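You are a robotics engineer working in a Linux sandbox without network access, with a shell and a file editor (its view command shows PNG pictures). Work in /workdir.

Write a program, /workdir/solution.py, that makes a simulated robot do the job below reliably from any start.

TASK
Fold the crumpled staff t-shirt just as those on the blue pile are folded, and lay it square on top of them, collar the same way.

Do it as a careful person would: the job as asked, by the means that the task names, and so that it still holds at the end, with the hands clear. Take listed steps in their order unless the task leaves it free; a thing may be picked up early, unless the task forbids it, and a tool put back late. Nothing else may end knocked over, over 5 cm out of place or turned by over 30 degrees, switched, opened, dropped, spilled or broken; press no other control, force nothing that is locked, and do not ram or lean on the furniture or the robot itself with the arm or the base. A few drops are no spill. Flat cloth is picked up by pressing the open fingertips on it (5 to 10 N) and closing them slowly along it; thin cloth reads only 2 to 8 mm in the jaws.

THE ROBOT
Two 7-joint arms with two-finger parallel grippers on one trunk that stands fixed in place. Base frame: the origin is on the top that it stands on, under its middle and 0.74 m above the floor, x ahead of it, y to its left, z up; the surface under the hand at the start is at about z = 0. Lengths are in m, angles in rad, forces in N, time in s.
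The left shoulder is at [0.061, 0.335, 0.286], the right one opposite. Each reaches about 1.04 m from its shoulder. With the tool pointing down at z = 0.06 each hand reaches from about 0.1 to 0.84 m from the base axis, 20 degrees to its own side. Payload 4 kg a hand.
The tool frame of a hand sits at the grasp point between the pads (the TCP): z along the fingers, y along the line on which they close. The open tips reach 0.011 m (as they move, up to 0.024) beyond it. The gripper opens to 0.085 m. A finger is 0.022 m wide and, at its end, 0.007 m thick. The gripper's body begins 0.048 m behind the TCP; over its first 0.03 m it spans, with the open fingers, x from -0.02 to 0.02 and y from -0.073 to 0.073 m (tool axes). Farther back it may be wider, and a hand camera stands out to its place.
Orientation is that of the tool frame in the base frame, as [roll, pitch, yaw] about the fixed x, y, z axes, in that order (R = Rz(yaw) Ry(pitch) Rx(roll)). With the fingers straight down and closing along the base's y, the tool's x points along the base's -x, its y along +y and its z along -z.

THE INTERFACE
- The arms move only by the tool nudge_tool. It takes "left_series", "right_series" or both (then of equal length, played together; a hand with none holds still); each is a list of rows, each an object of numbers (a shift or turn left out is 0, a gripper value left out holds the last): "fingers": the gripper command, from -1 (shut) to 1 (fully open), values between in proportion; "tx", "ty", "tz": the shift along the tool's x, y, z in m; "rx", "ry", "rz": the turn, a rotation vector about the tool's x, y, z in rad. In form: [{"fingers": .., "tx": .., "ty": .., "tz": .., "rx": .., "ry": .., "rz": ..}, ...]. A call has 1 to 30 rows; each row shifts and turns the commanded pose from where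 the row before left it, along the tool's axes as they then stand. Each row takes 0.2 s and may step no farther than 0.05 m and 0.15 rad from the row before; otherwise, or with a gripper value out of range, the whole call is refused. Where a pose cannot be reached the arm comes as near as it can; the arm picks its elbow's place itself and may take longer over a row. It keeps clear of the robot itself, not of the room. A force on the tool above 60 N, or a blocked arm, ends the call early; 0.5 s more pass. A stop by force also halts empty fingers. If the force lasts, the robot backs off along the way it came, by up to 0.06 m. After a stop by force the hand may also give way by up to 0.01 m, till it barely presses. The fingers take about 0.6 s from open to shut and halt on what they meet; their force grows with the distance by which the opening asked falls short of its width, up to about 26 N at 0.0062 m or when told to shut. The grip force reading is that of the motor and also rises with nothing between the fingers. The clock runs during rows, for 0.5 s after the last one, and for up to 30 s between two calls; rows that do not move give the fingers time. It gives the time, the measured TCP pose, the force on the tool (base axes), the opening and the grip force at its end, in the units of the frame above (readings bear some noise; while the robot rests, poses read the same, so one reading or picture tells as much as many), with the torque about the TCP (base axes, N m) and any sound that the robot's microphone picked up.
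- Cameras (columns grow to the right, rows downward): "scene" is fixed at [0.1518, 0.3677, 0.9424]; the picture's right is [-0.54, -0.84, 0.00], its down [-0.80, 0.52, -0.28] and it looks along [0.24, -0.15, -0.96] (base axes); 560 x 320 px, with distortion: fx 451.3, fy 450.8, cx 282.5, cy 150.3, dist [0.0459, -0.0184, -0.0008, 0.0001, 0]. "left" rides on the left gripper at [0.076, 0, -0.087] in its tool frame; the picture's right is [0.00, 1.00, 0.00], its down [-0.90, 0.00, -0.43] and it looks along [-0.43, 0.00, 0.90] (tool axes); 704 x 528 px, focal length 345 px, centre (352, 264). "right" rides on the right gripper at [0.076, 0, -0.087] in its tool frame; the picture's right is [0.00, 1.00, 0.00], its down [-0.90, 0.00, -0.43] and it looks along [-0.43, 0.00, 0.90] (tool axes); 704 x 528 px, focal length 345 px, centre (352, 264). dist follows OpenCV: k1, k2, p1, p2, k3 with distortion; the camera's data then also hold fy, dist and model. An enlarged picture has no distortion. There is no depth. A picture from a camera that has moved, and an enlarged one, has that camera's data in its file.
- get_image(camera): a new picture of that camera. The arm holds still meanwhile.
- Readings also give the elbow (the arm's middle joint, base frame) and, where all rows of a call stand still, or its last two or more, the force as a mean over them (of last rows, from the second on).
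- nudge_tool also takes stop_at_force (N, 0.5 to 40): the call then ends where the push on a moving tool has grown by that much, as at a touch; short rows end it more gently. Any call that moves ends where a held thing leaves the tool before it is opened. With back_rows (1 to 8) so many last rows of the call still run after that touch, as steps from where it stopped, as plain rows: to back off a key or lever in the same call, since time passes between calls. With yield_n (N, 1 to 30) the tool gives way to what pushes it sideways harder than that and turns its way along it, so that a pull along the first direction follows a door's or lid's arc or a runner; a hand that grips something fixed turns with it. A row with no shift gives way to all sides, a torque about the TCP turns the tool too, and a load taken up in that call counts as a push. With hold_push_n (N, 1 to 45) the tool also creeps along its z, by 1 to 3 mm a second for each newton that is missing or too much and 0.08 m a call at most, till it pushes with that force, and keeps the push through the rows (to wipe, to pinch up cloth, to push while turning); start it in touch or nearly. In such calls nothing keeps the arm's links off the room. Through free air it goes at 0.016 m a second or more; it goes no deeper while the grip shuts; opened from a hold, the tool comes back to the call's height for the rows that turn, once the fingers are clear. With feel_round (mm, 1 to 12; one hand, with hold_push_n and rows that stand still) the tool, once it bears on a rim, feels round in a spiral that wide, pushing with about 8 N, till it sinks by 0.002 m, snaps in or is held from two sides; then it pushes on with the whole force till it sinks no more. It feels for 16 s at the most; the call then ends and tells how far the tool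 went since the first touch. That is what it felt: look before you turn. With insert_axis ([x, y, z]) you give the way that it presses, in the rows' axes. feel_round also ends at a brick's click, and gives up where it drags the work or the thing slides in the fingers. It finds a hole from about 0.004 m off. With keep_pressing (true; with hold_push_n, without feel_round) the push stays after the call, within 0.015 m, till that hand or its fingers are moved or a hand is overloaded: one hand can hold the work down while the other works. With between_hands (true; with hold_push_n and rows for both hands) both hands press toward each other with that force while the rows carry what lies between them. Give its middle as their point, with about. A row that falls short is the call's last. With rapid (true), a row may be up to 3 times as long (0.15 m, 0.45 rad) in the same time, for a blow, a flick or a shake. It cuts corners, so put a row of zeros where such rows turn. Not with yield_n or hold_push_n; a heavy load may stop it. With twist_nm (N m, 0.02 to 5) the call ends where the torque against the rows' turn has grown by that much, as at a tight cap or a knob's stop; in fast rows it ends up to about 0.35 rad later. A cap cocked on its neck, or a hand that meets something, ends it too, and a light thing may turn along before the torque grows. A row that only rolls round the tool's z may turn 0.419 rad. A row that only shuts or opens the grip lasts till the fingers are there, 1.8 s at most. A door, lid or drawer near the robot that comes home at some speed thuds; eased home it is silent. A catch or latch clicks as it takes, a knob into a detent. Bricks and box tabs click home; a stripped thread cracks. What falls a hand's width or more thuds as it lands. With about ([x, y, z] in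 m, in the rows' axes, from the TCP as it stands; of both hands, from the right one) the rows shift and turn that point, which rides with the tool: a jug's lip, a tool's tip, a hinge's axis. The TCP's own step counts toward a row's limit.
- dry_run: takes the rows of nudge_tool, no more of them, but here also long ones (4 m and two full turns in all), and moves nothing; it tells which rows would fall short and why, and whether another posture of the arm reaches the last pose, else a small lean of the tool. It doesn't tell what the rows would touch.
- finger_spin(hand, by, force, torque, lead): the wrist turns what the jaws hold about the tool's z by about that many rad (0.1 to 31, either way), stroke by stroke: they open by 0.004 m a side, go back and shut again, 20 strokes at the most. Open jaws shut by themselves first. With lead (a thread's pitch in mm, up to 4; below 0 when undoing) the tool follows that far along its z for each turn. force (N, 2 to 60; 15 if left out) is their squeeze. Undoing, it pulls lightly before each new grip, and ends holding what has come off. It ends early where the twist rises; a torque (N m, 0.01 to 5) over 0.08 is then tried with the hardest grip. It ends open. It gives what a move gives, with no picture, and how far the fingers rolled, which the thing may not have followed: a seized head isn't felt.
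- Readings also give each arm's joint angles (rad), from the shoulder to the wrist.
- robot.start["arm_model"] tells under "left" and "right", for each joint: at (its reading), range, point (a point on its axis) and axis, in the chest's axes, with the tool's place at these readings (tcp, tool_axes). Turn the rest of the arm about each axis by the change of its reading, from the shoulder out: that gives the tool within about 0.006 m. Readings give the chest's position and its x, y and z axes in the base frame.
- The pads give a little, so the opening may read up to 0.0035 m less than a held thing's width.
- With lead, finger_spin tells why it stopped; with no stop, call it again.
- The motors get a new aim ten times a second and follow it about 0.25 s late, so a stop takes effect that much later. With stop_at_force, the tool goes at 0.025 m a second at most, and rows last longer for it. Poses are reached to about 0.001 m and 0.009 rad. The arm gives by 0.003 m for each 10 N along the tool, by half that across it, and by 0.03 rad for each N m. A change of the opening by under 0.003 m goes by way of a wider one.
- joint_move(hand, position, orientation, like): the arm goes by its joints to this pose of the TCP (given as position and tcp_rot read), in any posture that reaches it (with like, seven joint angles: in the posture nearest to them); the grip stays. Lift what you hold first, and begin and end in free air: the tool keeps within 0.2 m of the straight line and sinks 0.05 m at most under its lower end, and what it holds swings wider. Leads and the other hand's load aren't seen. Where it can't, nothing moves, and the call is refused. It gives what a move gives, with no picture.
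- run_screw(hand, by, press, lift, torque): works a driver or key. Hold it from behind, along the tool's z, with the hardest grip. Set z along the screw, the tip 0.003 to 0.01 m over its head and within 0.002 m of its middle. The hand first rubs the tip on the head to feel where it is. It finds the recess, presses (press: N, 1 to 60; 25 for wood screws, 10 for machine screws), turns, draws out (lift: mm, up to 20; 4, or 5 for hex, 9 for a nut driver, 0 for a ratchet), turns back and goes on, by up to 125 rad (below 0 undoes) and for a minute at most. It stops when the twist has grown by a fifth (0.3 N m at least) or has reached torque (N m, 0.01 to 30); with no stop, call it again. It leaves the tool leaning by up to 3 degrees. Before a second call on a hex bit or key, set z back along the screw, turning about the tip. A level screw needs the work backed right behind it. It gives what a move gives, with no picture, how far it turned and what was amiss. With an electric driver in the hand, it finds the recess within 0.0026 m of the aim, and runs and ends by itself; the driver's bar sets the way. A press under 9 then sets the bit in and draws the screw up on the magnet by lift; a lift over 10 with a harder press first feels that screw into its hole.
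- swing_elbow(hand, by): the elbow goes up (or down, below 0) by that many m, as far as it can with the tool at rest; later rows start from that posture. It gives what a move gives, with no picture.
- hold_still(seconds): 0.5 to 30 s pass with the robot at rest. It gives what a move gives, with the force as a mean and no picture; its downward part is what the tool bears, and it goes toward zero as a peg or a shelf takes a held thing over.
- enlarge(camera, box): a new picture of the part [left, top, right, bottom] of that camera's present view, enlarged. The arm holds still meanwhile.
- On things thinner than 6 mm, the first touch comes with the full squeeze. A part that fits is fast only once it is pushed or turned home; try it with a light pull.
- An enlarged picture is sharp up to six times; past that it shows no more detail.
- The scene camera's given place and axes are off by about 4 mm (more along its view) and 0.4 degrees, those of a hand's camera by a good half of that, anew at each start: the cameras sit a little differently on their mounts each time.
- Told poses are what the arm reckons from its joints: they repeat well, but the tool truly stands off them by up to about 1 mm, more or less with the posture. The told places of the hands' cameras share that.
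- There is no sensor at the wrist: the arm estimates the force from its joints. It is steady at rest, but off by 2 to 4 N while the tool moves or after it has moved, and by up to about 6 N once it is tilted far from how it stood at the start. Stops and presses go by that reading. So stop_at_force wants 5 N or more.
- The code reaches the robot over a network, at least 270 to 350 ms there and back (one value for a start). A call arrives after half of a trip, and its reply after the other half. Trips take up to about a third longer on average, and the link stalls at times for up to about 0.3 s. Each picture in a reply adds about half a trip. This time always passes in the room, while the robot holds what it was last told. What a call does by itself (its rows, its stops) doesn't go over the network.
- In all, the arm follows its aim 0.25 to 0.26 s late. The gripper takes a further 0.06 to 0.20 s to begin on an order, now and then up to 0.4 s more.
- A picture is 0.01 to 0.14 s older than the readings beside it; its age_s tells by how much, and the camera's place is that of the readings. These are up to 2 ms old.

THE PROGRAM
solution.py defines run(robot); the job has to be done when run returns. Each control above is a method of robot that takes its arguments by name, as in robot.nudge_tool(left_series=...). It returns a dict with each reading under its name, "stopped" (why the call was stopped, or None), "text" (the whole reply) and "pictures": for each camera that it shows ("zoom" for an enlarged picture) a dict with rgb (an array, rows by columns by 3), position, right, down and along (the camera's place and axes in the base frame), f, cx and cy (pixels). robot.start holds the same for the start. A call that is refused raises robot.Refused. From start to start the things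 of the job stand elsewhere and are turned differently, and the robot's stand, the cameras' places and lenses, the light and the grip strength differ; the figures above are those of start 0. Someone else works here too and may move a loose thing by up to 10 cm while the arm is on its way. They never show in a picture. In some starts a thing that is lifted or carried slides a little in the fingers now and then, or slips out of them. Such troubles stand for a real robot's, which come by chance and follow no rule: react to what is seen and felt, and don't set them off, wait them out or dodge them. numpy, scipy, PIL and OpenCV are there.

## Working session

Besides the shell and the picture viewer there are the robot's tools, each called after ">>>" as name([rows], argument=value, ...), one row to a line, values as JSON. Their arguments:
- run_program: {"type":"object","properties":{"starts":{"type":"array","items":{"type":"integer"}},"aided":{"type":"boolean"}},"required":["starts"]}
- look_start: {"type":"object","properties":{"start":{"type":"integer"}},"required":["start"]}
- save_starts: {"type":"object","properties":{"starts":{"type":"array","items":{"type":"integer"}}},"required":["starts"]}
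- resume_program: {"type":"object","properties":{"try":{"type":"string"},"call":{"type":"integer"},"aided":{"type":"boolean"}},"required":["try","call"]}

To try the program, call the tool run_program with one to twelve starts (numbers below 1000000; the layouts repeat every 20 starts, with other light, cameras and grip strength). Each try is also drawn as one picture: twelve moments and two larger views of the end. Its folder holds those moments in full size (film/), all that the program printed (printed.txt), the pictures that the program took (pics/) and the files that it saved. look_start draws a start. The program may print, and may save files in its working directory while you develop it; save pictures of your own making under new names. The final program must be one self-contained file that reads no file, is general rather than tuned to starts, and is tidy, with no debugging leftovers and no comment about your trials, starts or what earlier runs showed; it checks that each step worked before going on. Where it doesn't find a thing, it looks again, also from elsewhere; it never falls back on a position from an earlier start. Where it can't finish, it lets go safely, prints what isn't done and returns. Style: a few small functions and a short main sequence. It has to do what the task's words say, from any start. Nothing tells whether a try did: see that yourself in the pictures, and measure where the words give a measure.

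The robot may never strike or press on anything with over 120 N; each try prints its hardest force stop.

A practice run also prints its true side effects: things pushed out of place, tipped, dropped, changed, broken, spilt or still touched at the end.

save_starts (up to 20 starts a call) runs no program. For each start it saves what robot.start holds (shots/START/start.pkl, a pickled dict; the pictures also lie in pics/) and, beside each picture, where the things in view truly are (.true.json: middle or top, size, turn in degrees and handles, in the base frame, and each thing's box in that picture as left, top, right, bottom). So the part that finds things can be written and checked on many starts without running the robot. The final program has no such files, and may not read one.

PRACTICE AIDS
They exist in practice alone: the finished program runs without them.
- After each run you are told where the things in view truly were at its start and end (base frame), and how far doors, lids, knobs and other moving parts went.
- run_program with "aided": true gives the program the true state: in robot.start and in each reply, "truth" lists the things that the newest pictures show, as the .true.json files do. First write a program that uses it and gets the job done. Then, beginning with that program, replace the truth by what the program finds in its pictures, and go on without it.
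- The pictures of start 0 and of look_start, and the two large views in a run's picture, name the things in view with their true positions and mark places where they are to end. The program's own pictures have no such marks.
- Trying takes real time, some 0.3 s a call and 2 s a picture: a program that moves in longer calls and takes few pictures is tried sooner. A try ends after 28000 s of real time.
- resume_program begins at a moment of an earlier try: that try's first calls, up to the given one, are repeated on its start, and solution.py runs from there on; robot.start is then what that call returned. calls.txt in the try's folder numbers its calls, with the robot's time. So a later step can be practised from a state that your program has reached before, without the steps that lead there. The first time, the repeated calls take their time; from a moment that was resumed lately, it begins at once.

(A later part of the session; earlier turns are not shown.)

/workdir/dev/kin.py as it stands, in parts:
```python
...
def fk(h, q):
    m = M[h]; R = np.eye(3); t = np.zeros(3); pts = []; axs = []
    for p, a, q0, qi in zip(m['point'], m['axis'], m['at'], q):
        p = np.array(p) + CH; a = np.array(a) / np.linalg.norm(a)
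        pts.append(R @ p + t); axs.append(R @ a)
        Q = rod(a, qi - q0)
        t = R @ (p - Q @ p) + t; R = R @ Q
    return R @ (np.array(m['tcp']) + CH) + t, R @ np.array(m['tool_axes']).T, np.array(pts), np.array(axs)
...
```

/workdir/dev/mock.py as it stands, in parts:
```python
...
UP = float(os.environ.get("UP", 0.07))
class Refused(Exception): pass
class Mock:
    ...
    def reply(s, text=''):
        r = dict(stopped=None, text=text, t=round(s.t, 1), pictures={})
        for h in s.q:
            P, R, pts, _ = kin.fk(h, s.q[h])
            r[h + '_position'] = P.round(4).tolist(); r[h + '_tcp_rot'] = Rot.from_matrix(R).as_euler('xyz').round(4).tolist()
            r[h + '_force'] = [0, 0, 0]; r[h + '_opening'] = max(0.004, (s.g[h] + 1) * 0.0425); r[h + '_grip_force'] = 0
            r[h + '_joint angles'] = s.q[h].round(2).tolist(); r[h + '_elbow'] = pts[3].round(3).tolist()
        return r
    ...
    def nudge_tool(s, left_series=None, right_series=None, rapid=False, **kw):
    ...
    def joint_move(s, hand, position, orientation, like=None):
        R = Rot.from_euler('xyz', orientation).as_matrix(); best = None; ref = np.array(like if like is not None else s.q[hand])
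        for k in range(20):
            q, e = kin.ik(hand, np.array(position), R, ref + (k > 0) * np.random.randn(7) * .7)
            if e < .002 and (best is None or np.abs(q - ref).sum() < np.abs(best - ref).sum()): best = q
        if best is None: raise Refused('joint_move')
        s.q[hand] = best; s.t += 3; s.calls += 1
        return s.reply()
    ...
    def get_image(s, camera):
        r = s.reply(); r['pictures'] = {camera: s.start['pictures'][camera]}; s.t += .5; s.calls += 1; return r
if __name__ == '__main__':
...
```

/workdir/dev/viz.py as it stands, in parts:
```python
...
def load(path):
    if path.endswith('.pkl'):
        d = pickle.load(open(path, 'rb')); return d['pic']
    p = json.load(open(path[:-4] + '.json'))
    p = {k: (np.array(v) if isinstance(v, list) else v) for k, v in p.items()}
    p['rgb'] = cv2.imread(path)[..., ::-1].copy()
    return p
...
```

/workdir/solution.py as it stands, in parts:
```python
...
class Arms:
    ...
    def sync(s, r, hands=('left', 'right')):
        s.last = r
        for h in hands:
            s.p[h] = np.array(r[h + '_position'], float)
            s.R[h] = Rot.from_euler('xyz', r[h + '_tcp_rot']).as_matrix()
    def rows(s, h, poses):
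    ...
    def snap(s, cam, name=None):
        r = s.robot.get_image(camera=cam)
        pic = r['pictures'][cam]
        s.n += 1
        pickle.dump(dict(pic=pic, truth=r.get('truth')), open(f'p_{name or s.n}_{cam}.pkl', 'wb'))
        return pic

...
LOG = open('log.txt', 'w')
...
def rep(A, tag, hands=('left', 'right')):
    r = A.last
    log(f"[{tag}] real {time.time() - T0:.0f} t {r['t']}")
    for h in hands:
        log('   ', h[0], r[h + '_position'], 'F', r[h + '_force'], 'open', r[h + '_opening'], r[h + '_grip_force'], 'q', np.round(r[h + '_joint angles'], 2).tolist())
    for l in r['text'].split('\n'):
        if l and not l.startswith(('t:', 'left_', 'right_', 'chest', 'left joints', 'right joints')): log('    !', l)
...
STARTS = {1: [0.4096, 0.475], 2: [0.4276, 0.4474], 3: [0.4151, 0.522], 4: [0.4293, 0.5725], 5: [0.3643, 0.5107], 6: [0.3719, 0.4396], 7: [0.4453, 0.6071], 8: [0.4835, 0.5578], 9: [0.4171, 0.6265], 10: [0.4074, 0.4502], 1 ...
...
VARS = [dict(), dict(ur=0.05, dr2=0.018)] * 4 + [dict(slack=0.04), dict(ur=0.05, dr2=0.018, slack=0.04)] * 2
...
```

View /workdir/dev/o.png

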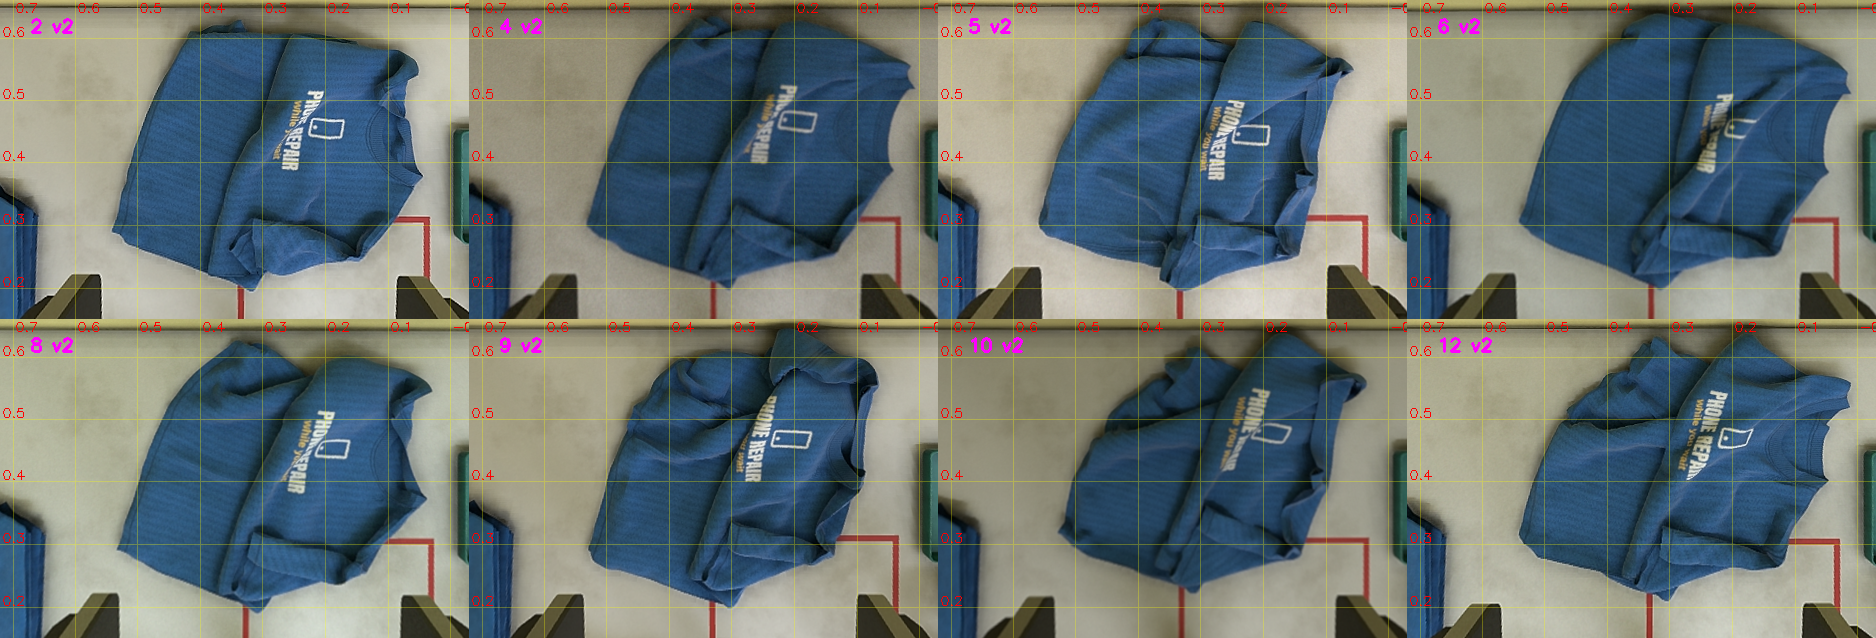

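```bash
mkdir -p /workdir/dev/old && cd /workdir/dev && cp ../solution.py old/dev_solution_014.py && cat > final.py <<'E'
"""Fold the crumpled staff t-shirt like those on the blue pile and lay it square on top of them.

The shirt is pulled round by a shoulder, turned face up, hung from one side and laid down so that
both sides fold under, folded across, drawn onto the pile and pulled square. Lengths are in m;
angles are in degrees, and a heading is an angle about the base's z, counted from its x.
"""
from collections import namedtuple

import cv2
import numpy as np
from scipy import ndimage
from scipy.spatial.transform import Rotation

BOTH = ('left', 'right')
SHOULDER = {'left': np.array([0.061, 0.335, 0.286]), 'right': np.array([0.061, -0.335, 0.286])}
HAND_CAMERA = np.array([0.076, 0, -0.087])
WALLS = np.array([0.645, 0.945])
CELL = 0.002                # step of outlines and of maps of the table
NECK_WIDTH = 0.152          # between the tips of the collar
SIDE_LENGTH = 0.63          # between the grips on shoulder and hem
STRIP_X, STRIP_Y = 0.32, 0.02   # where the near shoulder of the folded strip is laid
GRIP_MARGIN = 0.025
K = dict(slack=0.015, bias=0.012, bow=0.04, zd=0.056, a=42, s=0.018, short=0.018, gap=0.034, over=0.004, ur=0.05, dr2=0.018, unroll=0)

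Pile = namedtuple('Pile', 'origin heading length width top logo pattern')


class Setback(Exception):
    """A step did not work out."""


# Geometry

def way(heading):
    return np.array([np.cos(np.radians(heading)), np.sin(np.radians(heading))])


def heading_of(v):
    return float(np.degrees(np.arctan2(v[1], v[0])))


def turned(heading):
    return np.column_stack([way(heading), way(heading + 90)])


def nearest_turn(heading, to, period=180):
    return (heading - to + period / 2) % period - period / 2 + to


def at_height(point, z):
    return np.array([point[0], point[1], z], float)


def distance(a, b):
    return np.linalg.norm(np.subtract(a, b), axis=-1)


def cross(a, b):
    return a[..., 0] * b[..., 1] - a[..., 1] * b[..., 0]


def on_pile(pile, u, v):
    """The point u from the pile's folded edge toward its collar and v to the left of its middle."""
    return pile.origin + np.stack([u, v], -1) @ turned(pile.heading).T


def tool(camera, tilt=0.0, toward=None):
    """Fingers down with the camera toward a heading, the tips then tilted toward it or another."""
    axis = at_height(way((camera if toward is None else toward) - 90), 0)
    down = Rotation.from_euler('xz', [180, camera], degrees=True)
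    return (Rotation.from_rotvec(np.radians(tilt) * axis) * down).as_matrix()


def upright(hand, point, camera, least=0):
    """The least tilted tool that reaches a point of the table with its camera clear of the walls."""
    tcp = at_height(point, 0.03)
    for tilt in range(least, 55, 2):
        pose = tool(camera, tilt)
        clear = ((tcp + pose @ HAND_CAMERA)[:2] < WALLS - 0.036).all()
        if clear and distance(tcp - 0.31 * pose[:, 2], SHOULDER[hand]) < 0.715:
            return pose
    raise Setback('the place to take hold of is out of reach')


def touch_height(pose):
    """Height of the TCP over a surface that the fingertips touch."""
    return 0.003 - 0.0235 * pose[2, 2] + 0.011 * abs(pose[2, 0])


PARK = ((0.46, -0.08, 0.3), tool(35))
TABLE_VIEWS = [((0.48, 0.32, 0.46), tool(0, 3)), ((0.48, 0.44, 0.44), tool(0, 3)), ((0.44, 0.24, 0.4), tool(0, 12))]


# Pictures

def project(picture, points, z):
    d = np.concatenate([points, np.full(points.shape[:-1] + (1,), z)], -1) - picture['position']
    flat = np.stack([d @ picture['right'], d @ picture['down']], -1) / np.maximum(d @ picture['along'], 1e-6)[..., None]
    return (flat * picture['f'] + [picture['cx'] - 0.5, picture['cy'] - 0.5]).astype(np.float32)


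def to_table(picture, pixels, z):
    flat = (pixels + 0.5 - [picture['cx'], picture['cy']]) / picture['f']
    rays = picture['along'] + flat[:, :1] * picture['right'] + flat[:, 1:] * picture['down']
    return (picture['position'] + rays * (z - picture['position'][2]) / np.minimum(rays[:, 2:], -1e-6))[:, :2]


def grid(origin, heading, us, vs):
    return origin + np.stack(np.meshgrid(us, vs, indexing='ij'), -1) @ turned(heading).T


def square(centre, heading, half):
    ticks = np.arange(-round(half / CELL), round(half / CELL) + 1) * CELL
    return grid(centre, heading, ticks, ticks)


def sample(picture, image, points, z):
    """The values that an image of the picture's size has at points of the plane z."""
    return cv2.remap(image.astype(np.float32), project(picture, points, z), None, cv2.INTER_LINEAR)


def colours(picture):
    """Red, green and blue, each relative to the pale table."""
    rgb = cv2.GaussianBlur(picture['rgb'].astype(np.float32), (0, 0), 0.8) + 1
    top, low = rgb.max(2), rgb.min(2)
    pale = (top - low < 0.3 * top) & (top > np.median(top)) & (top < 250)
    white = np.median(rgb[pale], axis=0) if pale.sum() > 500 else top.max()
    return np.moveaxis(rgb / white, 2, 0)


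def blue_mask(picture):
    r, g, b = colours(picture)
    blue = ((b - r) / (r + g + b + 0.05) > 0.14) & (b - g > 0.25 * (b - r))
    return cv2.morphologyEx(blue.astype(np.uint8), cv2.MORPH_OPEN, np.ones((2, 2), np.uint8))


def contours(mask):
    found = cv2.findContours(mask, cv2.RETR_EXTERNAL, cv2.CHAIN_APPROX_NONE)[0]
    return [c for c in found if cv2.contourArea(c) > 1500]


def cloth_mask(picture):
    """The blue cloth together with what is printed on it."""
    blue = blue_mask(picture)
    return cv2.drawContours(np.zeros_like(blue), contours(blue), -1, 1, -1)


def ink_image(picture):
    """How much print each pixel shows, from 0 to 1."""
    r, _, b = colours(picture)
    cloth = cv2.erode(cloth_mask(picture), np.ones((7, 7), np.uint8)) > 0
    if not cloth.any():
        return np.zeros_like(r)
    plain = np.median((r / b)[cloth])
    return np.clip((r / b - plain - 0.12) / (0.75 - plain), 0, 1) * (cloth & (r > 1.3 * np.median(r[cloth])))


def ink_map(picture, points, z):
    return cv2.GaussianBlur(sample(picture, ink_image(picture), points, z), (0, 0), 2.0)


def find_logo(picture, z, pattern, centre, half):
    """Place and heading of the chest print near a point, and how well it matches, from 0 to 1."""
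    points = square(centre, 0, half)
    ink, size = ink_map(picture, points, z), len(pattern)

    def match(heading):
        turn = cv2.getRotationMatrix2D((size // 2, size // 2), float(heading), 1)
        score = cv2.matchTemplate(ink, cv2.warpAffine(pattern, turn, pattern.shape), cv2.TM_CCORR)
        return score.max(), heading, np.unravel_index(score.argmax(), score.shape)

    rough = max(match(heading) for heading in range(-180, 180, 6))[1]
    score, heading, (i, j) = max(match(rough + d) for d in np.arange(-4, 4.1, 0.5))
    norm = np.linalg.norm(ink[i:i + size, j:j + size]) * np.linalg.norm(pattern) + 1e-6
    return points[i + size // 2, j + size // 2], heading, score / norm


# Outlines

def area(outline):
    return cross(outline, np.roll(outline, -1, 0)).sum() / 2


def outlines(picture, z, without=None):
    """Evenly spaced, anticlockwise outlines of the blue things on the plane z, leaving out a pile."""
    mask = blue_mask(picture)
    if without:
        box = on_pile(without, np.array([-0.03, -0.03, 1, 1]) * without.length, np.array([-1, 1, 1, -1]) * 0.53 * without.width)
        pixels = np.vstack([project(picture, box, height) for height in (0, without.top)])
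        cv2.fillConvexPoly(mask, cv2.convexHull(pixels.clip(-5000, 5000).astype(np.int32)), 0)
    found = []
    for contour in contours(mask):
        line = to_table(picture, ndimage.gaussian_filter1d(contour[:, 0].astype(float), 1.0, axis=0, mode='wrap'), z)
        if np.abs(line).max() < 2:
            line = np.vstack([line, line[:1]])[::1 if area(line) > 0 else -1]
            run = np.r_[0, np.cumsum(distance(line[1:], line[:-1]))]
            found.append(np.column_stack([np.interp(np.arange(0, run[-1], CELL), run, axis) for axis in line.T]))
    return found


def shirt_outline(picture, pile, z=0.008):
    found = outlines(picture, z, pile)
    if not found or max(map(area, found)) < 0.04:
        raise Setback('the shirt is not in view')
    return max(found, key=area)


def turning(outline, span=7):
    back, ahead = outline - np.roll(outline, span, 0), np.roll(outline, -span, 0) - outline
    return np.degrees(np.arctan2(cross(back, ahead), (back * ahead).sum(1)))


def corners(outline, least=35):
    turn = turning(outline)
    return np.flatnonzero((turn > least) & (turn == ndimage.maximum_filter1d(turn, 15, mode='wrap')))


def inward(outline, k, span=8):
    return way(heading_of(outline[(k + span) % len(outline)] - outline[k - span]) + 90)


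def walk(outline, k, sense, reach, sharp=90):
    """The index that lies `reach` from k along an outline, or a sharp corner before that."""
    turn, n = turning(outline, 6), len(outline)
    for step in range(1, n):
        m = (k + sense * step) % n
        if distance(outline[m], outline[k]) >= reach or (step > 12 and turn[m] > max(sharp, turn[(m + sense) % n])):
            break
    return m


def neck_misfit(outline, i, j):
    """How unlike a neckline the outline is between two corners."""
    arc = outline[np.arange(i, i + (j - i) % len(outline) + 1) % len(outline)]
    chord = distance(arc[0], arc[-1])
    if not (0.11 < chord < 0.19 and len(arc) < 110):
        return np.inf
    along = (arc[-1] - arc[0]) / chord
    t, depth = (arc - arc[0]) @ along / chord, cross(along, arc - arc[0])
    bow = np.clip(4 * t * (1 - t), 0, None) ** 0.8
    sag = bow @ depth / (bow @ bow)
    blunt = np.clip(70 - turning(outline)[[i, j]], 0, None) / 20
    return ((chord - NECK_WIDTH) / 0.015) ** 2 + ((sag - 0.023) / 0.008) ** 2 + np.mean((depth - sag * bow) ** 2) / 0.002 ** 2 + blunt @ blunt


def find_neck(picture, pile):
    """The shirt's outline and the indices of the two tips of its collar."""
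    outline = shirt_outline(picture, pile)
    tips = corners(outline)
    misfit, i, j = min(((neck_misfit(outline, i, j), i, j) for i in tips for j in tips), default=(np.inf, 0, 0))
    log('neck', misfit, outline[i], outline[j])
    if misfit > 15:
        raise Setback('the collar is not in view')
    return outline, i, j


# Motion

class Arms:
    """Moves the hands through poses given in the base frame."""

    def __init__(self, robot):
        self.robot, self.place, self.pose = robot, {}, {}
        self.note(robot.start, BOTH)

    def note(self, reply, hands):
        self.reply = reply
        for hand in hands:
            self.place[hand] = np.array(reply[hand + '_position'], float)
            self.pose[hand] = Rotation.from_euler('xyz', reply[hand + '_tcp_rot']).as_matrix()

    def holds(self, hand):
        return 0.0007 < self.reply[hand + '_opening'] < 0.015

    def check_hold(self, hands):
        for hand in hands:
            if not self.holds(hand):
                raise Setback(f'the shirt slipped out of the {hand} hand')

    def rows(self, hand, steps):
        place, pose, rows = self.place[hand], self.pose[hand], []
        for to, turn, *fingers in steps:
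            values = [*pose.T @ (to - place), *Rotation.from_matrix(pose.T @ turn).as_rotvec(), *fingers]
            rows.append(dict(zip(('tx', 'ty', 'tz', 'rx', 'ry', 'rz', 'fingers'), map(float, values))))
            place, pose = to, turn
        return rows

    def play(self, steps, **options):
        for i in range(0, len(next(iter(steps.values()))), 30):
            series = {hand + '_series': self.rows(hand, steps[hand][i:i + 30]) for hand in steps}
            self.note(self.robot.nudge_tool(**series, **options), steps)
            if self.reply['stopped']:
                raise Setback(self.reply['stopped'])

    def move(self, stride=0.045, **routes):
        """Takes each hand, in step with the other, through its (place, pose[, fingers]) waypoints."""
        steps = {hand: [(self.place[hand], self.pose[hand])] for hand in routes}
        for goals in zip(*routes.values()):
            legs = [(np.subtract(goal[0], steps[hand][-1][0]), Rotation.from_matrix(goal[1] @ steps[hand][-1][1].T).as_rotvec())
                    for hand, goal in zip(routes, goals)]
            n = int(np.ceil(max(max(1, np.linalg.norm(shift) / stride, np.linalg.norm(turn) / 0.14) for shift, turn in legs)))
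            for hand, goal, (shift, turn) in zip(routes, goals, legs):
                place, pose = steps[hand][-1][:2]
                steps[hand] += [(place + shift * k / n, Rotation.from_rotvec(turn * k / n).as_matrix() @ pose, *goal[2:]) for k in range(1, n + 1)]
        self.play({hand: steps[hand][1:] for hand in routes})

    def carry(self, pairs, stride=0.045):
        """Moves both hands, with the cloth in them, through pairs of waypoints."""
        left, right = zip(*pairs)
        self.move(stride, left=left, right=right)
        self.check_hold(BOTH)

    def off(self, hand, shift, *fingers):
        """The waypoint that lies `shift` from where a hand is now."""
        return (self.place[hand] + shift, self.pose[hand], *fingers)

    def repose(self, hand, place, pose):
        """Goes to a pose by the joints, ending with the elbow up and the wrist untwisted."""
        wrist = place - 0.31 * pose[:, 2] - SHOULDER[hand]
        like = [float(np.arctan2(wrist[1], wrist[0])) * (-1 if hand == 'left' else 1), 0.3, 0, 1.6, 0, 1.2, 0]
        orientation = Rotation.from_matrix(pose).as_euler('xyz').tolist()
        self.note(self.robot.joint_move(hand=hand, position=list(place), orientation=orientation, like=like), [hand])

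    def picture(self, hand='left'):
        return self.robot.get_image(camera=hand)['pictures'][hand]


def look(arms, views, find, *args):
    """Looks from one view after another until `find` makes out what it is after."""
    for place, pose in views:
        routes = {'left': [arms.off('left', [0, 0, 0.06 * (arms.place['left'][2] < 0.25)]), (place, pose, 1)]}
        if distance(arms.place['right'], PARK[0]) > 0.02:
            routes['right'] = [arms.off('right', [0, 0, 0.06]), PARK]
        arms.move(**routes)
        arms.seen = arms.picture()
        try:
            return find(arms.seen, *args)
        except Setback as setback:
            trouble = setback
    raise trouble


def has_moved(before, now, point, z):
    """Whether the cloth round a point lies otherwise in one picture than in another."""
    points = square(point, 0, 0.06)
    clear = [sample(p, colours(p).max(0) > 0.25, points, z) > 0.99 for p in (before, now)]
    cloth = [sample(p, cloth_mask(p), points, z)[clear[0] & clear[1]] > 0.5 for p in (before, now)]
    log('moved', len(cloth[0]), np.mean(cloth[0] != cloth[1]))
    return len(cloth[0]) > 500 and np.mean(cloth[0] != cloth[1]) > 0.9


def pinch(arms, floor=0.0, **grips):
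    """Pinches up the cloth at each hand's (point, pose, way further in); an empty hand tries further in."""
    for further in (0, 0.008, 0.016):
        down = {hand: at_height(point + further * onward, floor + touch_height(pose) - 0.002) - 0.006 * pose[:, 2]
                for hand, (point, pose, onward) in grips.items()}
        arms.move(**{hand: [(down[hand] + [0, 0, 0.1 if not further else 0.03], grips[hand][1], 0)] for hand in grips})
        hand = next(iter(grips))
        if not further and has_moved(arms.seen, arms.picture(hand), grips[hand][0], floor + 0.01):
            raise Setback('the shirt has moved')
        arms.move(**{hand: [(down[hand], grips[hand][1], 0)] for hand in grips})
        arms.play({hand: [arms.off(hand, 0, fingers) for fingers in (0, 0, 0, -1 / 3, -2 / 3, -1)] for hand in grips}, hold_push_n=7)
        grips = {hand: grips[hand] for hand in grips if not arms.holds(hand)}
        if not grips:
            return
    raise Setback('the fingers caught no cloth')


def let_go(arms):
    """Lowers whatever the hands hold, opens them and lifts them clear."""
    holding = [hand for hand in BOTH if arms.holds(hand)]
    if holding:
        arms.move(**{hand: [arms.off(hand, [0, 0, min(0, 0.11 - arms.place[hand][2])])] for hand in holding})
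    arms.move(**{hand: [arms.off(hand, 0, -0.4), arms.off(hand, 0, -0.4), arms.off(hand, [0, 0, max(0, 0.2 - arms.place[hand][2])])] for hand in BOTH})


# The pile

def views_over(centre):
    return [(at_height(centre + [0, -0.057], 0.39), tool(90, 12)), (at_height(centre + [0.1, -0.057], 0.39), tool(90, 12))]


def middle_of_ink(picture, points, z):
    ink = ink_map(picture, points, z)
    if ink.sum() < 50:
        raise Setback('no printed shirt is in view')
    return np.tensordot(ink, points, 2) / ink.sum()


def spot_pile(picture):
    """Roughly where the pile is: it is the blue thing that shows the most print."""
    found = outlines(picture, 0.04)
    if len(found) < 2:
        raise Setback('the pile is not in view')
    boxes = [(outline.min(0) + outline.max(0)) / 2 for outline in found]
    return max(boxes, key=lambda centre: ink_map(picture, square(centre, 0, 0.1), 0.04).sum())


def measure_pile(picture, other, centre):
    """Height, edges and print of the pile, from two pictures taken over it."""
    points = square(centre, 0, 0.14)
    low, high = (middle_of_ink(picture, points, z) - middle_of_ink(other, points, z) for z in (0.02, 0.06))
    top = 0.02 + 0.04 * (low @ (low - high)) / ((low - high) @ (low - high))
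    outline = min(outlines(picture, top), key=lambda line: distance(line.mean(0), centre))
    middle, size, heading = cv2.minAreaRect(outline.astype(np.float32))
    heading += 90 * (size[1] > size[0])
    local = (outline - middle) @ turned(heading)
    end = max(size) / 2 - 0.01
    if np.ptp(local[local[:, 0] > end, 1]) > np.ptp(local[local[:, 0] < -end, 1]):
        heading += 180
    heading = nearest_turn(heading, 0, 360)
    log('pile', top, middle, size, heading)
    if not (0.01 < top < 0.15 and area(outline) > 0.85 * size[0] * size[1]):
        raise Setback('the pile is not clearly in view')
    logo = middle_of_ink(picture, points, top)
    pattern = ink_map(picture, square(logo, heading, 0.1), top)
    return Pile(middle - way(heading) * max(size) / 2, heading, max(size), min(size), top, logo, pattern)


def find_pile_again(picture, pile):
    logo, heading, match = find_logo(picture, pile.top, pile.pattern, pile.logo, 0.24)
    log('again', logo, heading, match)
    if match < 0.8:
        raise Setback('the pile is not in view')
    return pile._replace(origin=logo + turned(heading - pile.heading) @ (pile.origin - pile.logo), heading=heading, logo=logo)


def pile_views(pile):
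    return views_over(on_pile(pile, pile.length / 2, 0))


def survey_pile(arms):
    arms.repose('right', *PARK)
    arms.repose('left', *TABLE_VIEWS[1])
    centre = look(arms, TABLE_VIEWS[1::-1], spot_pile)
    log('spot', centre)
    over, beside = views_over(centre)
    other = look(arms, [beside], dict)
    return look(arms, [over], measure_pile, other, centre)


# The steps of the job

def bring_round(arms, pile):
    """Draws the shirt by its far shoulder until the collar lies where both hands reach it."""
    arms.repose('left', *TABLE_VIEWS[1])
    outline, i, j = look(arms, TABLE_VIEWS[1:] + TABLE_VIEWS[:1], find_neck, pile)
    heading = heading_of(outline[i] - outline[j]) + 26
    point = outline[walk(outline, i, -1, 0.07, 45)] + turned(heading) @ [-0.022, -0.008]
    pose, end = upright('left', point, heading, 16), upright('left', (0.55, 0), heading - 50, 10)
    pinch(arms, left=(point, pose, -way(heading)))
    arms.move(0.035, left=[(at_height(point - 0.012, 0.08), pose), ((0.55, 0.05, 0.06), end), ((0.55, 0.03, touch_height(end) + 0.006), end)])
    arms.check_hold(['left'])
    arms.move(left=[arms.off('left', 0, -0.2)])


def turn_over(arms, pile):
    """Lifts the shirt by its shoulders and lays it down face up; returns where the near collar tip should lie."""
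    outline, i, j = look(arms, TABLE_VIEWS, find_neck, pile)
    k = walk(outline, j, 1, 0.16, 80)
    left, left_heading = outline[k] + 0.012 * inward(outline, k), heading_of(-inward(outline, k, 12))
    right_heading = heading_of(outline[j] - outline[i]) - 115
    right = outline[i] + turned(right_heading) @ [-K['dr2'], -K['ur']]
    pinch(arms, left=(left, upright('left', left, left_heading), -way(left_heading)),
          right=(right, upright('right', right, right_heading), -way(right_heading)))
    span = distance(left, right) - K['slack']

    def pair(point, heading, z, left_tilt, right_tilt, rise=0.015):
        return (at_height(point + span * way(heading + 90), z), tool(heading, left_tilt)), (at_height(point, z + rise), tool(heading, right_tilt))

    arms.carry([pair(right - [0.02, 0], 5, 0.12, 15, 15, 0.005), pair((0.52, 0.15), 15, 0.4, 25, 45),
                pair((0.55, 0.25), 25, 0.69, 40, 85), pair((0.58, 0.35), 42, 0.7, 38, 90)])
    arms.carry([pair((0.58, 0.35), 45, 0.66, 32, 88), pair((0.55, 0.14), 58, 0.42, 15, 75), pair((0.575, 0.26), 58, 0.25, -5, 65, 0.01),
                pair((0.574, 0.17), 66, 0.15, 12, 65, 0.01), pair((0.573, 0.085), 74, 0.06, 36, 65, 0), pair((0.572, 0.065), 74, 0.04, 40, 65, 0.01)], 0.04)
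    tip = arms.place['left'][:2] + 0.155 * way(-42)
    back = at_height(-0.03 * way(72), 0.01)
    arms.move(**{hand: [arms.off(hand, 0, -0.1), arms.off(hand, back, -0.1), (arms.place[hand] + back + [0, 0, 0.09], pose)]
                 for hand, pose in (('left', tool(40, 10)), ('right', tool(60, 40)))})
    return tip


def find_tip(picture, pile, expected):
    """The outline of the shirt lying face up and the index of its near collar tip, or None if that is rolled in."""
    outline = shirt_outline(picture, pile)
    match = find_logo(picture, 0.012, pile.pattern, outline.mean(0), 0.25)
    log('logo', match)
    if match[2] < 0.5:
        raise Setback('the front of the shirt is not in view')
    tips = [k for k in corners(outline, 50) if distance(outline[k], expected) < 0.055]
    log('tips', expected, [(outline[k], turning(outline)[k]) for k in tips])
    return outline, min(tips, key=lambda k: distance(outline[k], expected), default=None)


def unroll_collar(arms, outline, expected):
    """Lifts the chest until the collar falls open; returns where its near tip should then lie."""
    edge = outline[distance(outline, expected).argmin()]
    point = edge + 0.06 * way(80) - 0.015 * way(-10)
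    arms.repose('right', *PARK)
    pinch(arms, right=(point, tool(70), way(80)))
    arms.move(0.03, right=[(at_height(point - 0.02 * way(80), 0.15), tool(70)), (at_height(point - 0.01 * way(80), 0.1), tool(70)), (at_height(point + 0.03 * way(80), 0.035), tool(70))])
    arms.move(right=[arms.off('right', 0, -0.4), arms.off('right', [0, 0, 0.03], -0.4)])
    return edge


def fold_sides(arms, pile, expected):
    """Hangs the shirt from its near fold line and lays it down so that both sides fold under."""
    outline, tip = look(arms, TABLE_VIEWS, find_tip, pile, expected)
    if tip is None or K['unroll']:
        expected = unroll_collar(arms, outline, expected)
        outline, tip = look(arms, TABLE_VIEWS, find_tip, pile, expected)
    if tip is None:
        tip = distance(outline, expected).argmin()
    seam = outline[walk(outline, tip, -1, 0.072)]
    down = heading_of(way(heading_of(seam - outline[tip]) - 68) + way(75))
    k = walk(outline, np.argmax(outline @ way(115)), -1, 0.095)
    shoulder, hem = seam + 0.02 * way(down), outline[k] + 0.022 * inward(outline, k)
    log('s3', outline[tip], shoulder, down, hem)
    if hem[0] > 0.57 or hem[1] - shoulder[1] < 0.2:
        raise Setback('the hem is not in view')
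    arms.repose('right', *PARK)
    pinch(arms, left=(hem, tool(nearest_turn(heading_of(inward(outline, k, 12)), 60)), inward(outline, k)),
          right=(shoulder, tool(nearest_turn(down, 70)), way(down)))

    def pair(left, right, left_tilt, right_tilt, toward, span=SIDE_LENGTH):
        return ((left[0], STRIP_Y + span, left[1]), tool(90, left_tilt, 0)), ((right[0], STRIP_Y, right[1]), tool(90, right_tilt, toward))

    arms.carry([[arms.off(hand, [0, 0, 0.06]) for hand in BOTH], pair((0.42, 0.3), (0.42, 0.3), 15, 20, 40, 0.55), pair((0.42, 0.57), (0.42, 0.57), 32, 45, 40)])
    x, h, w = STRIP_X, STRIP_X + K['bias'], pile.width + 0.004
    arms.carry([pair((h + 0.045, w + 0.24), (x + 0.065, w + 0.26), 28, 40, 40), pair((h + 0.27, w), (x + 0.29, w + 0.02), 35, 35, 20),
                pair((h + 0.02, 0.075), (x + 0.02, 0.055), 25, 25, 0), pair((h, 0.065), (x, 0.045), 25, 25, 0)], 0.035)
    arms.move(**{hand: [arms.off(hand, 0, -0.4), arms.off(hand, [-0.02, 0, 0.03], -0.4)] for hand in BOTH})


def find_fold_line(picture, pile):
    """The two ends of the line along which the strip is to be folded across."""
    outline = shirt_outline(picture, pile, 0.012)
    y = outline[:, 1].min() + pile.length + K['s']
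    across = outline[abs(outline[:, 1] - y) < 0.03, 0]
    log('strip', y, across.min(), across.max(), find_logo(picture, 0.015, pile.pattern, np.array([across.mean(), y - 0.15]), 0.2))
    if len(across) == 0 or abs(np.ptp(across) - pile.width) > 0.05:
        raise Setback('the sides are not folded under')
    return np.array([across.min(), y]), np.array([across.max(), y])


def fold_onto_pile(arms, pile):
    """Lifts the strip at its fold line so that the hem folds under, and draws it onto the pile."""
    near, far = look(arms, TABLE_VIEWS, find_fold_line, pile)
    (x, y), far = near + [GRIP_MARGIN, 0], far - [GRIP_MARGIN, 0]
    span, tilt = far[0] - x, 20 + 400 * max(0, far[0] - 0.56)
    arms.repose('right', *PARK)
    arms.repose('left', (0.48, 0.4, 0.35), tool(0, 10))
    pinch(arms, 0.004, left=(far, tool(0, tilt), way(180)), right=(np.array([x, y]), upright('right', (x, y), 30, 10), way(0)))

    def pair(point, heading, z):
        left = tool(heading, tilt + 3 - min(heading, 40) / 4, heading - np.interp(point[1], [0.1, 0.4], [30, 0]))
        right = tool(max(heading, 15), np.interp(point[1], [0.28, 0.4, 0.56], [15, 22, 50]), min(75 + 0.6 * heading, 92))
        return (at_height(point + span * way(heading), z), left), (at_height(point, z), right)

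    arms.carry([pair((x, y - 0.03), 0, 0.07), pair((x, y - 0.16), 0, 0.225), pair((x, y - 0.25), 0, 0.225)], 0.035)
    arms.carry([pair((x, 0.28), 0, 0.225), pair((x, 0.38), 0, 0.225), pair((x, 0.55), 0, 0.085)], 0.035)
    arms.carry([pair((x - 0.06, 0.55), 12, 0.085), pair((0.228, 0.55), 36, 0.085), pair((0.225, 0.55), K['a'], 0.085)], 0.025)
    arms.move(right=[arms.off('right', 0, -0.4), arms.off('right', [0, 0, 0.02] - 0.05 * arms.pose['right'][:, 2], -0.3),
                     ((0.35, 0.42, 0.15), tool(60, 35, 90), 1), ((0.44, 0.2, 0.3), tool(50, 20)), PARK])
    start, goal = arms.place['left'][:2], on_pile(pile, K['short'], pile.width / 2 - K['gap'])
    bow = K['bow'] * way(heading_of(goal - start) - 90)
    arms.move(0.025, left=[(at_height(start + f * (goal - start) + 4 * f * (1 - f) * bow, pile.top + K['zd']), tool(K['a'] + (90 - K['a']) * f, 15 + 31 * f * f, K['a'] + (100 - K['a']) * f))
                           for f in np.linspace(0, 1, 8)[1:]])
    arms.check_hold(['left'])
    arms.move(left=[arms.off('left', 0, -0.5), arms.off('left', [0, 0, 0.02] - 0.05 * arms.pose['left'][:, 2], -0.3),
                    (at_height(on_pile(pile, 0.09, 0), pile.top + 0.18), tool(90, 15), 1)])


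def folded_edge(picture, pile, v):
    """How far inside the pile's folded edge that of the shirt on top of it lies, at v from the middle."""
    us, z = np.arange(-0.06, 0.085, 0.001), pile.top + 0.01
    points = grid(pile.origin, pile.heading, us, v + np.arange(-0.03, 0.03, 0.001))
    depth = np.cumsum(sample(picture, cloth_mask(picture), points, z) > 0.5, 0)
    outer = us[np.argmax(depth > 0, 0)].mean()
    plain = (depth > 4) & (sample(picture, ndimage.maximum_filter(ink_image(picture), 9), points, z) < 0.1)
    step = ndimage.gaussian_filter(np.log(sample(picture, picture['rgb'][..., 1:].sum(2), points, z) + 10), (0.8, 2), order=(1, 0)) * plain
    step = np.clip(step - ndimage.median_filter(step, (15, 1)), -0.01, 0.02)
    rows, columns = np.indices(step.shape)
    lines = np.max([ndimage.map_coordinates(step, [rows + slope * (columns - columns.mean()), columns], order=1).mean(1) for slope in np.arange(-0.35, 0.15, 0.02)], 0)
    sharp = np.flatnonzero((lines > 0.009) & (lines == ndimage.maximum_filter1d(lines, 9)))
    log('edge', v, outer, us[sharp], lines[sharp], lines.max())
    return us[sharp[0]] if len(sharp) and outer > -0.008 else outer


def ridge(picture, pile):
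    """How strongly the top of the pile is streaked from its far folded corner to its near shoulder."""
    points, z = grid(pile.origin, pile.heading, np.arange(0.04, 0.25, CELL), np.arange(-0.11, 0.11, CELL)), pile.top + 0.02
    plain = sample(picture, ndimage.maximum_filter(ink_image(picture), 9), points, z) < 0.03
    light = np.log(sample(picture, colours(picture)[2], points, z) + 0.02)
    du, dv = np.gradient(ndimage.gaussian_filter(light * plain, 1.5) / (ndimage.gaussian_filter(plain * 1.0, 1.5) + 1e-4))
    return 1e4 * np.mean((du * dv)[ndimage.minimum_filter(plain, 5)])


def measure_top(picture, pile):
    """The near folded corner of the shirt on the pile (u, v), its overhang and its ridge."""
    outline = min(outlines(picture, pile.top + 0.01), key=lambda line: distance(line.mean(0), pile.logo))
    u, v = ((outline - pile.origin) @ turned(pile.heading)).T
    near, far = folded_edge(picture, pile, 0.05 - pile.width / 2), folded_edge(picture, pile, pile.width / 2 - 0.05)
    side = v[(u > near + 0.01) & (u < near + 0.05)].min()
    overhang = max(-u.min(), u.max() - pile.length, abs(v).max() - pile.width / 2)
    logo = find_logo(picture, pile.top + 0.02, pile.pattern, pile.logo, 0.2)
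    log('top', near, far, side + pile.width / 2, 'over', -u.min(), u.max() - pile.length, -v.min() - pile.width / 2, v.max() - pile.width / 2, 'ridge', ridge(picture, pile), logo[0] - pile.logo, logo[1:])
    return near, far, side, overhang, ridge(picture, pile)


def square_up(arms, pile):
    """Pulls the near folded corner into line, which draws out the ridge left by the move."""
    near, far, side, overhang, streaks = look(arms, pile_views(pile), measure_top, pile)
    for n in range(2):
        if n and near < 0.012:
            break
        pose, pull = tool(90, 15, 135), np.clip(near - far + K['over'], 0.01, 0.06)
        pinch(arms, pile.top + 0.006, left=(on_pile(pile, near + 0.028, side + 0.028), pose, way(pile.heading + 45)))
        arms.move(0.01, left=[arms.off('left', [0, 0, 0.012]), arms.off('left', at_height(turned(pile.heading) @ [-pull, -0.004], 0.012))])
        arms.move(left=[arms.off('left', 0, -0.5), arms.off('left', [0, 0, 0.04], -0.4)])
        near, far, side, overhang, streaks = look(arms, pile_views(pile), measure_top, pile)


def persist(arms, step, *args):
    """Does a step, and after a setback lets go and does it again from a new look."""
    for _ in range(3):
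        try:
            return step(arms, *args)
        except (Setback, arms.robot.Refused) as setback:
            trouble = f"{step.__name__.replace('_', ' ')}: {setback}"
            log('SETBACK', trouble)
            let_go(arms)
    raise Setback(trouble)


def run(robot):
    arms = Arms(robot)
    try:
        pile = persist(arms, survey_pile)
        persist(arms, bring_round, pile)
        tip = persist(arms, turn_over, pile)
        persist(arms, fold_sides, pile, tip)
        pile = persist(arms, look, pile_views(pile), find_pile_again, pile)
        persist(arms, fold_onto_pile, pile)
        persist(arms, square_up, pile)
    except Setback as setback:
        print(f'Not done: the shirt does not lie neatly folded on the pile ({setback}).')
E
cat > devtail.py <<'E'


# ---- development only ----
import pickle, time, sys
T0 = time.time(); LOG = open('log.txt', 'w')
np.set_printoptions(precision=4, suppress=True, legacy='1.25')
def log(*a): print(*[round(float(x), 4) if isinstance(x, (float, np.floating)) else x for x in a], file=LOG, flush=True)
def callers():
    f, out = sys._getframe(2), []
    while f: out.append(f.f_code.co_name); f = f.f_back
    return out
_note, _picture, _run, COUNT = Arms.note, Arms.picture, run, {}
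def note(s, r, hands):
    _note(s, r, hands); c = [n for n in callers() if n not in ('play', 'move', 'carry', 'persist', 'run', '<dictcomp>')][:2]
    log(f"  [{'/'.join(c)}] real {time.time() - T0:.0f} t {r['t']}", *[f"| {h[0]} {r[h + '_position']} F {r[h + '_force']} o {r[h + '_opening']} q {np.round(r[h + '_joint angles'], 1).tolist()}" for h in hands], r.get('stopped') or '')
def picture(s, hand='left'):
    c = callers(); r = s.robot.get_image(camera=hand); pic = r['pictures'][hand]
    step = next((n for n in c if n in TAGS), 'again'); tag = ('h' if 'pinch' in c else 'v') + TAGS.get(step, 'p')
    COUNT[tag] = COUNT.get(tag, -1) + 1; tag += 'abcdefghijklmnop'[COUNT[tag]] if COUNT[tag] else ''
    pickle.dump(dict(pic=pic, truth=r.get('truth')), open(f'p_{tag}_{hand}.pkl', 'wb')); log('  pic', tag)
    for t in r.get('truth') or []:
        if 'neck' in t: log('    truth', {k: t[k] for k in ('own_corners', 'neck', 'top_z', 'lies_open')})
    return pic
TAGS = dict(survey_pile='s', bring_round='0', turn_over='1', fold_sides='2', fold_onto_pile='3', square_up='4')
Arms.note, Arms.picture = note, picture
def run(robot):
    key = min(STARTS, key=lambda k: np.linalg.norm(np.array(STARTS[k]) - robot.start['left_position'][:2]))
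    V = VARS[list(STARTS).index(key) % len(VARS)]; log(V); K.update(V)
    _run(robot)
E
cat > mk.sh <<'E'
cd /workdir/dev; cat final.py devtail.py vars.py > ../solution.py
E
```

```text
(no output)
```

>>> save_starts(starts=[21,22,23,24,25,26,27,28,29,30,31,32])

```text
shots/21: start.pkl, pics/000_scene.true.json, pics/000_right.true.json, pics/000_left.true.json
shots/22: start.pkl, pics/000_scene.true.json, pics/000_right.true.json, pics/000_left.true.json
shots/23: start.pkl, pics/000_scene.true.json, pics/000_right.true.json, pics/000_left.true.json
shots/24: start.pkl, pics/000_scene.true.json, pics/000_right.true.json, pics/000_left.true.json
shots/25: start.pkl, pics/000_scene.true.json, pics/000_right.true.json, pics/000_left.true.json
shots/26: start.pkl, pics/000_scene.true.json, pics/000_right.true.json, pics/000_left.true.json
shots/27: start.pkl, pics/000_scene.true.json, pics/000_right.true.json, pics/000_left.true.json
shots/28: start.pkl, pics/000_scene.true.json, pics/000_right.true.json, pics/000_left.true.json
shots/29: start.pkl, pics/000_scene.true.json, pics/000_right.true.json, pics/000_left.true.json
shots/30: start.pkl, pics/000_scene.true.json, pics/000_right.true.json, pics/000_left.true.json
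shots/31: start.pkl, pics/000_scene.true.json, pics/000_right.true.json, pics/000_left.true.json
shots/32: start.pkl, pics/000_scene.true.json, pics/000_right.true.json, pics/000_left.true.json
```

```bash
cd /workdir/dev; python3 - <<'E' > vars.py
import pickle
S={s:pickle.load(open(f'/workdir/shots/{s}/start.pkl','rb'))['left_position'][:2] for s in range(21,33)}
print('STARTS =',S)
print("""VARS = [dict(), dict(bow=0.055), dict(zd=0.07), dict(bow=0.055, zd=0.07), dict(slack=0.005), dict(slack=0.005, bow=0.055, zd=0.048),
        dict(slack=0.04, ur=0.04), dict(slack=0.04, bow=0.03), dict(slack=0.04, bow=0.05, a=50), dict(slack=0.04, a=34, bow=0.055), dict(unroll=1), dict(bias=0.022, bow=0.048)]""")
E
cat vars.py; sh mk.sh
python3 - <<'E'
s=open('mock.py').read()
s=s.replace("""        r = s.reply(); r['pictures'] = {camera: s.start['pictures'][camera]}; s.t += .5; s.calls += 1; return r""",
"""        import glob, cv2
        from viz import load, project
        f, names = sys._getframe(), []
        while f: names.append(f.f_code.co_name); f = f.f_back
        get = lambda tag: load(glob.glob(f'/workdir/runs/{SRC}/p_{tag}_*.pkl')[0])
        P, R = kin.fk(camera, s.q[camera])[:2]
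        if 'survey_pile' in names and P[1] < 0.6 or 'bring_round' in names: pic = get('v0')
        elif 'turn_over' in names: pic = get('v1')
        elif 'fold_sides' in names: pic = get('v2')
        elif 'fold_onto_pile' in names: pic = get('v3')
        elif 'square_up' in names: s.n4 = getattr(s, 'n4', 0) + 1; pic = get('v4' if s.n4 < 3 else 'v5')
        else:
            pic = get('pile'); new = dict(pic, position=pic['position'] + [P[0] - .19, 0, 0]); Q = np.array([[0, .6, .039], [.4, .6, .039], [.4, 1, .039], [0, 1, .039]])
            new['rgb'] = cv2.warpPerspective(pic['rgb'], cv2.getPerspectiveTransform(*[project(p, Q).astype(np.float32) for p in (pic, new)]), (704, 528)); pic = new
        r = s.reply(); r['pictures'] = {camera: pic}; s.t += .5; s.calls += 1; return r""")
s=s.replace("class Refused","SRC = os.environ.get('SRC', '013_start2')\nclass Refused")
open('mock.py','w').write(s)
E
time python3 mock.py 21 31; grep -v "^  \[" /tmp/mock/log.txt
```

```text
STARTS = {21: [0.4944, 0.5107], 22: [0.4266, 0.46], 23: [0.4258, 0.4601], 24: [0.4148, 0.4862], 25: [0.4349, 0.6475], 26: [0.4375, 0.6484], 27: [0.3692, 0.5578], 28: [0.37, 0.4405], 29: [0.4328, 0.5843], 30: [0.4257, 0.4605], 31: [0.3667, 0.5083], 32: [0.4341, 0.4736]}
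VARS = [dict(), dict(bow=0.055), dict(zd=0.07), dict(bow=0.055, zd=0.07), dict(slack=0.005), dict(slack=0.005, bow=0.055, zd=0.048),
        dict(slack=0.04, ur=0.04), dict(slack=0.04, bow=0.03), dict(slack=0.04, bow=0.05, a=50), dict(slack=0.04, a=34, bow=0.055), dict(unroll=1), dict(bias=0.022, bow=0.048)]
=== start 21
   WARN call 25 {'left j7': -2.99}
sim time 137
=== start 31
   WARN call 25 {'left j7': -3.0}
sim time 153
{'unroll': 1}
  pic vs
spot [0.2008 0.7954]
  pic vsb
  pic vsc
pile 0.0393 (0.18917401134967804, 0.8019225597381592) (0.351830393075943, 0.28148603439331055) 1.2109
  pic v0
neck 0.6226 [0.5406 0.504 ] [0.3976 0.5759]
  pic h0
moved 3721 0.0
  pic v1
neck 1.6469 [0.583  0.0578] [0.5876 0.2048]
  pic h1
moved 3721 0.0
  pic v2
logo (array([0.4439, 0.2186]), -109.5, 0.91440386)
tips [0.3859 0.0478] [(array([0.3885, 0.0336]), 58.101336322191365)]
  pic h2
moved 3721 0.0
  pic v2b
logo (array([0.4439, 0.2186]), -109.5, 0.91440386)
tips [0.38   0.0388] [(array([0.3885, 0.0336]), 58.101336322191365)]
s3 [0.3885 0.0336] [0.3264 0.0862] 80.167 [0.3941 0.5022]
  pic h2b
moved 3721 0.0
  pic vp
again [0.1432 0.8031] 0.0 0.9985
  pic v3
strip 0.3512 0.3024 0.5823 (array([0.4388, 0.1992]), -90.0, 0.9649895)
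  pic h3
moved 3721 0.0
  pic v4
edge -0.0907 0.0061 [0.035] [0.02] 0.02
edge 0.0907 -0.0013 [] [] 0.0086
top 0.035 -0.0013 -0.001 over 0.0061 0.0202 0.0179 0.0114 ridge 10.1249 [0.038 0.006] (10.0, 0.9033389)
  pic h4
moved 3721 0.0
  pic v4b
edge -0.0907 -0.0112 [0.012] [0.011] 0.011
edge 0.0907 -0.0068 [] [] 0.008
top -0.0112 -0.0068 0.0001 over 0.012 0.0152 0.0291 0.0119 ridge 0.094 [ 0.008 -0.008] (-7.5, 0.95560354)
real	0m11.025s
user	0m10.847s
sys	0m0.352s
```

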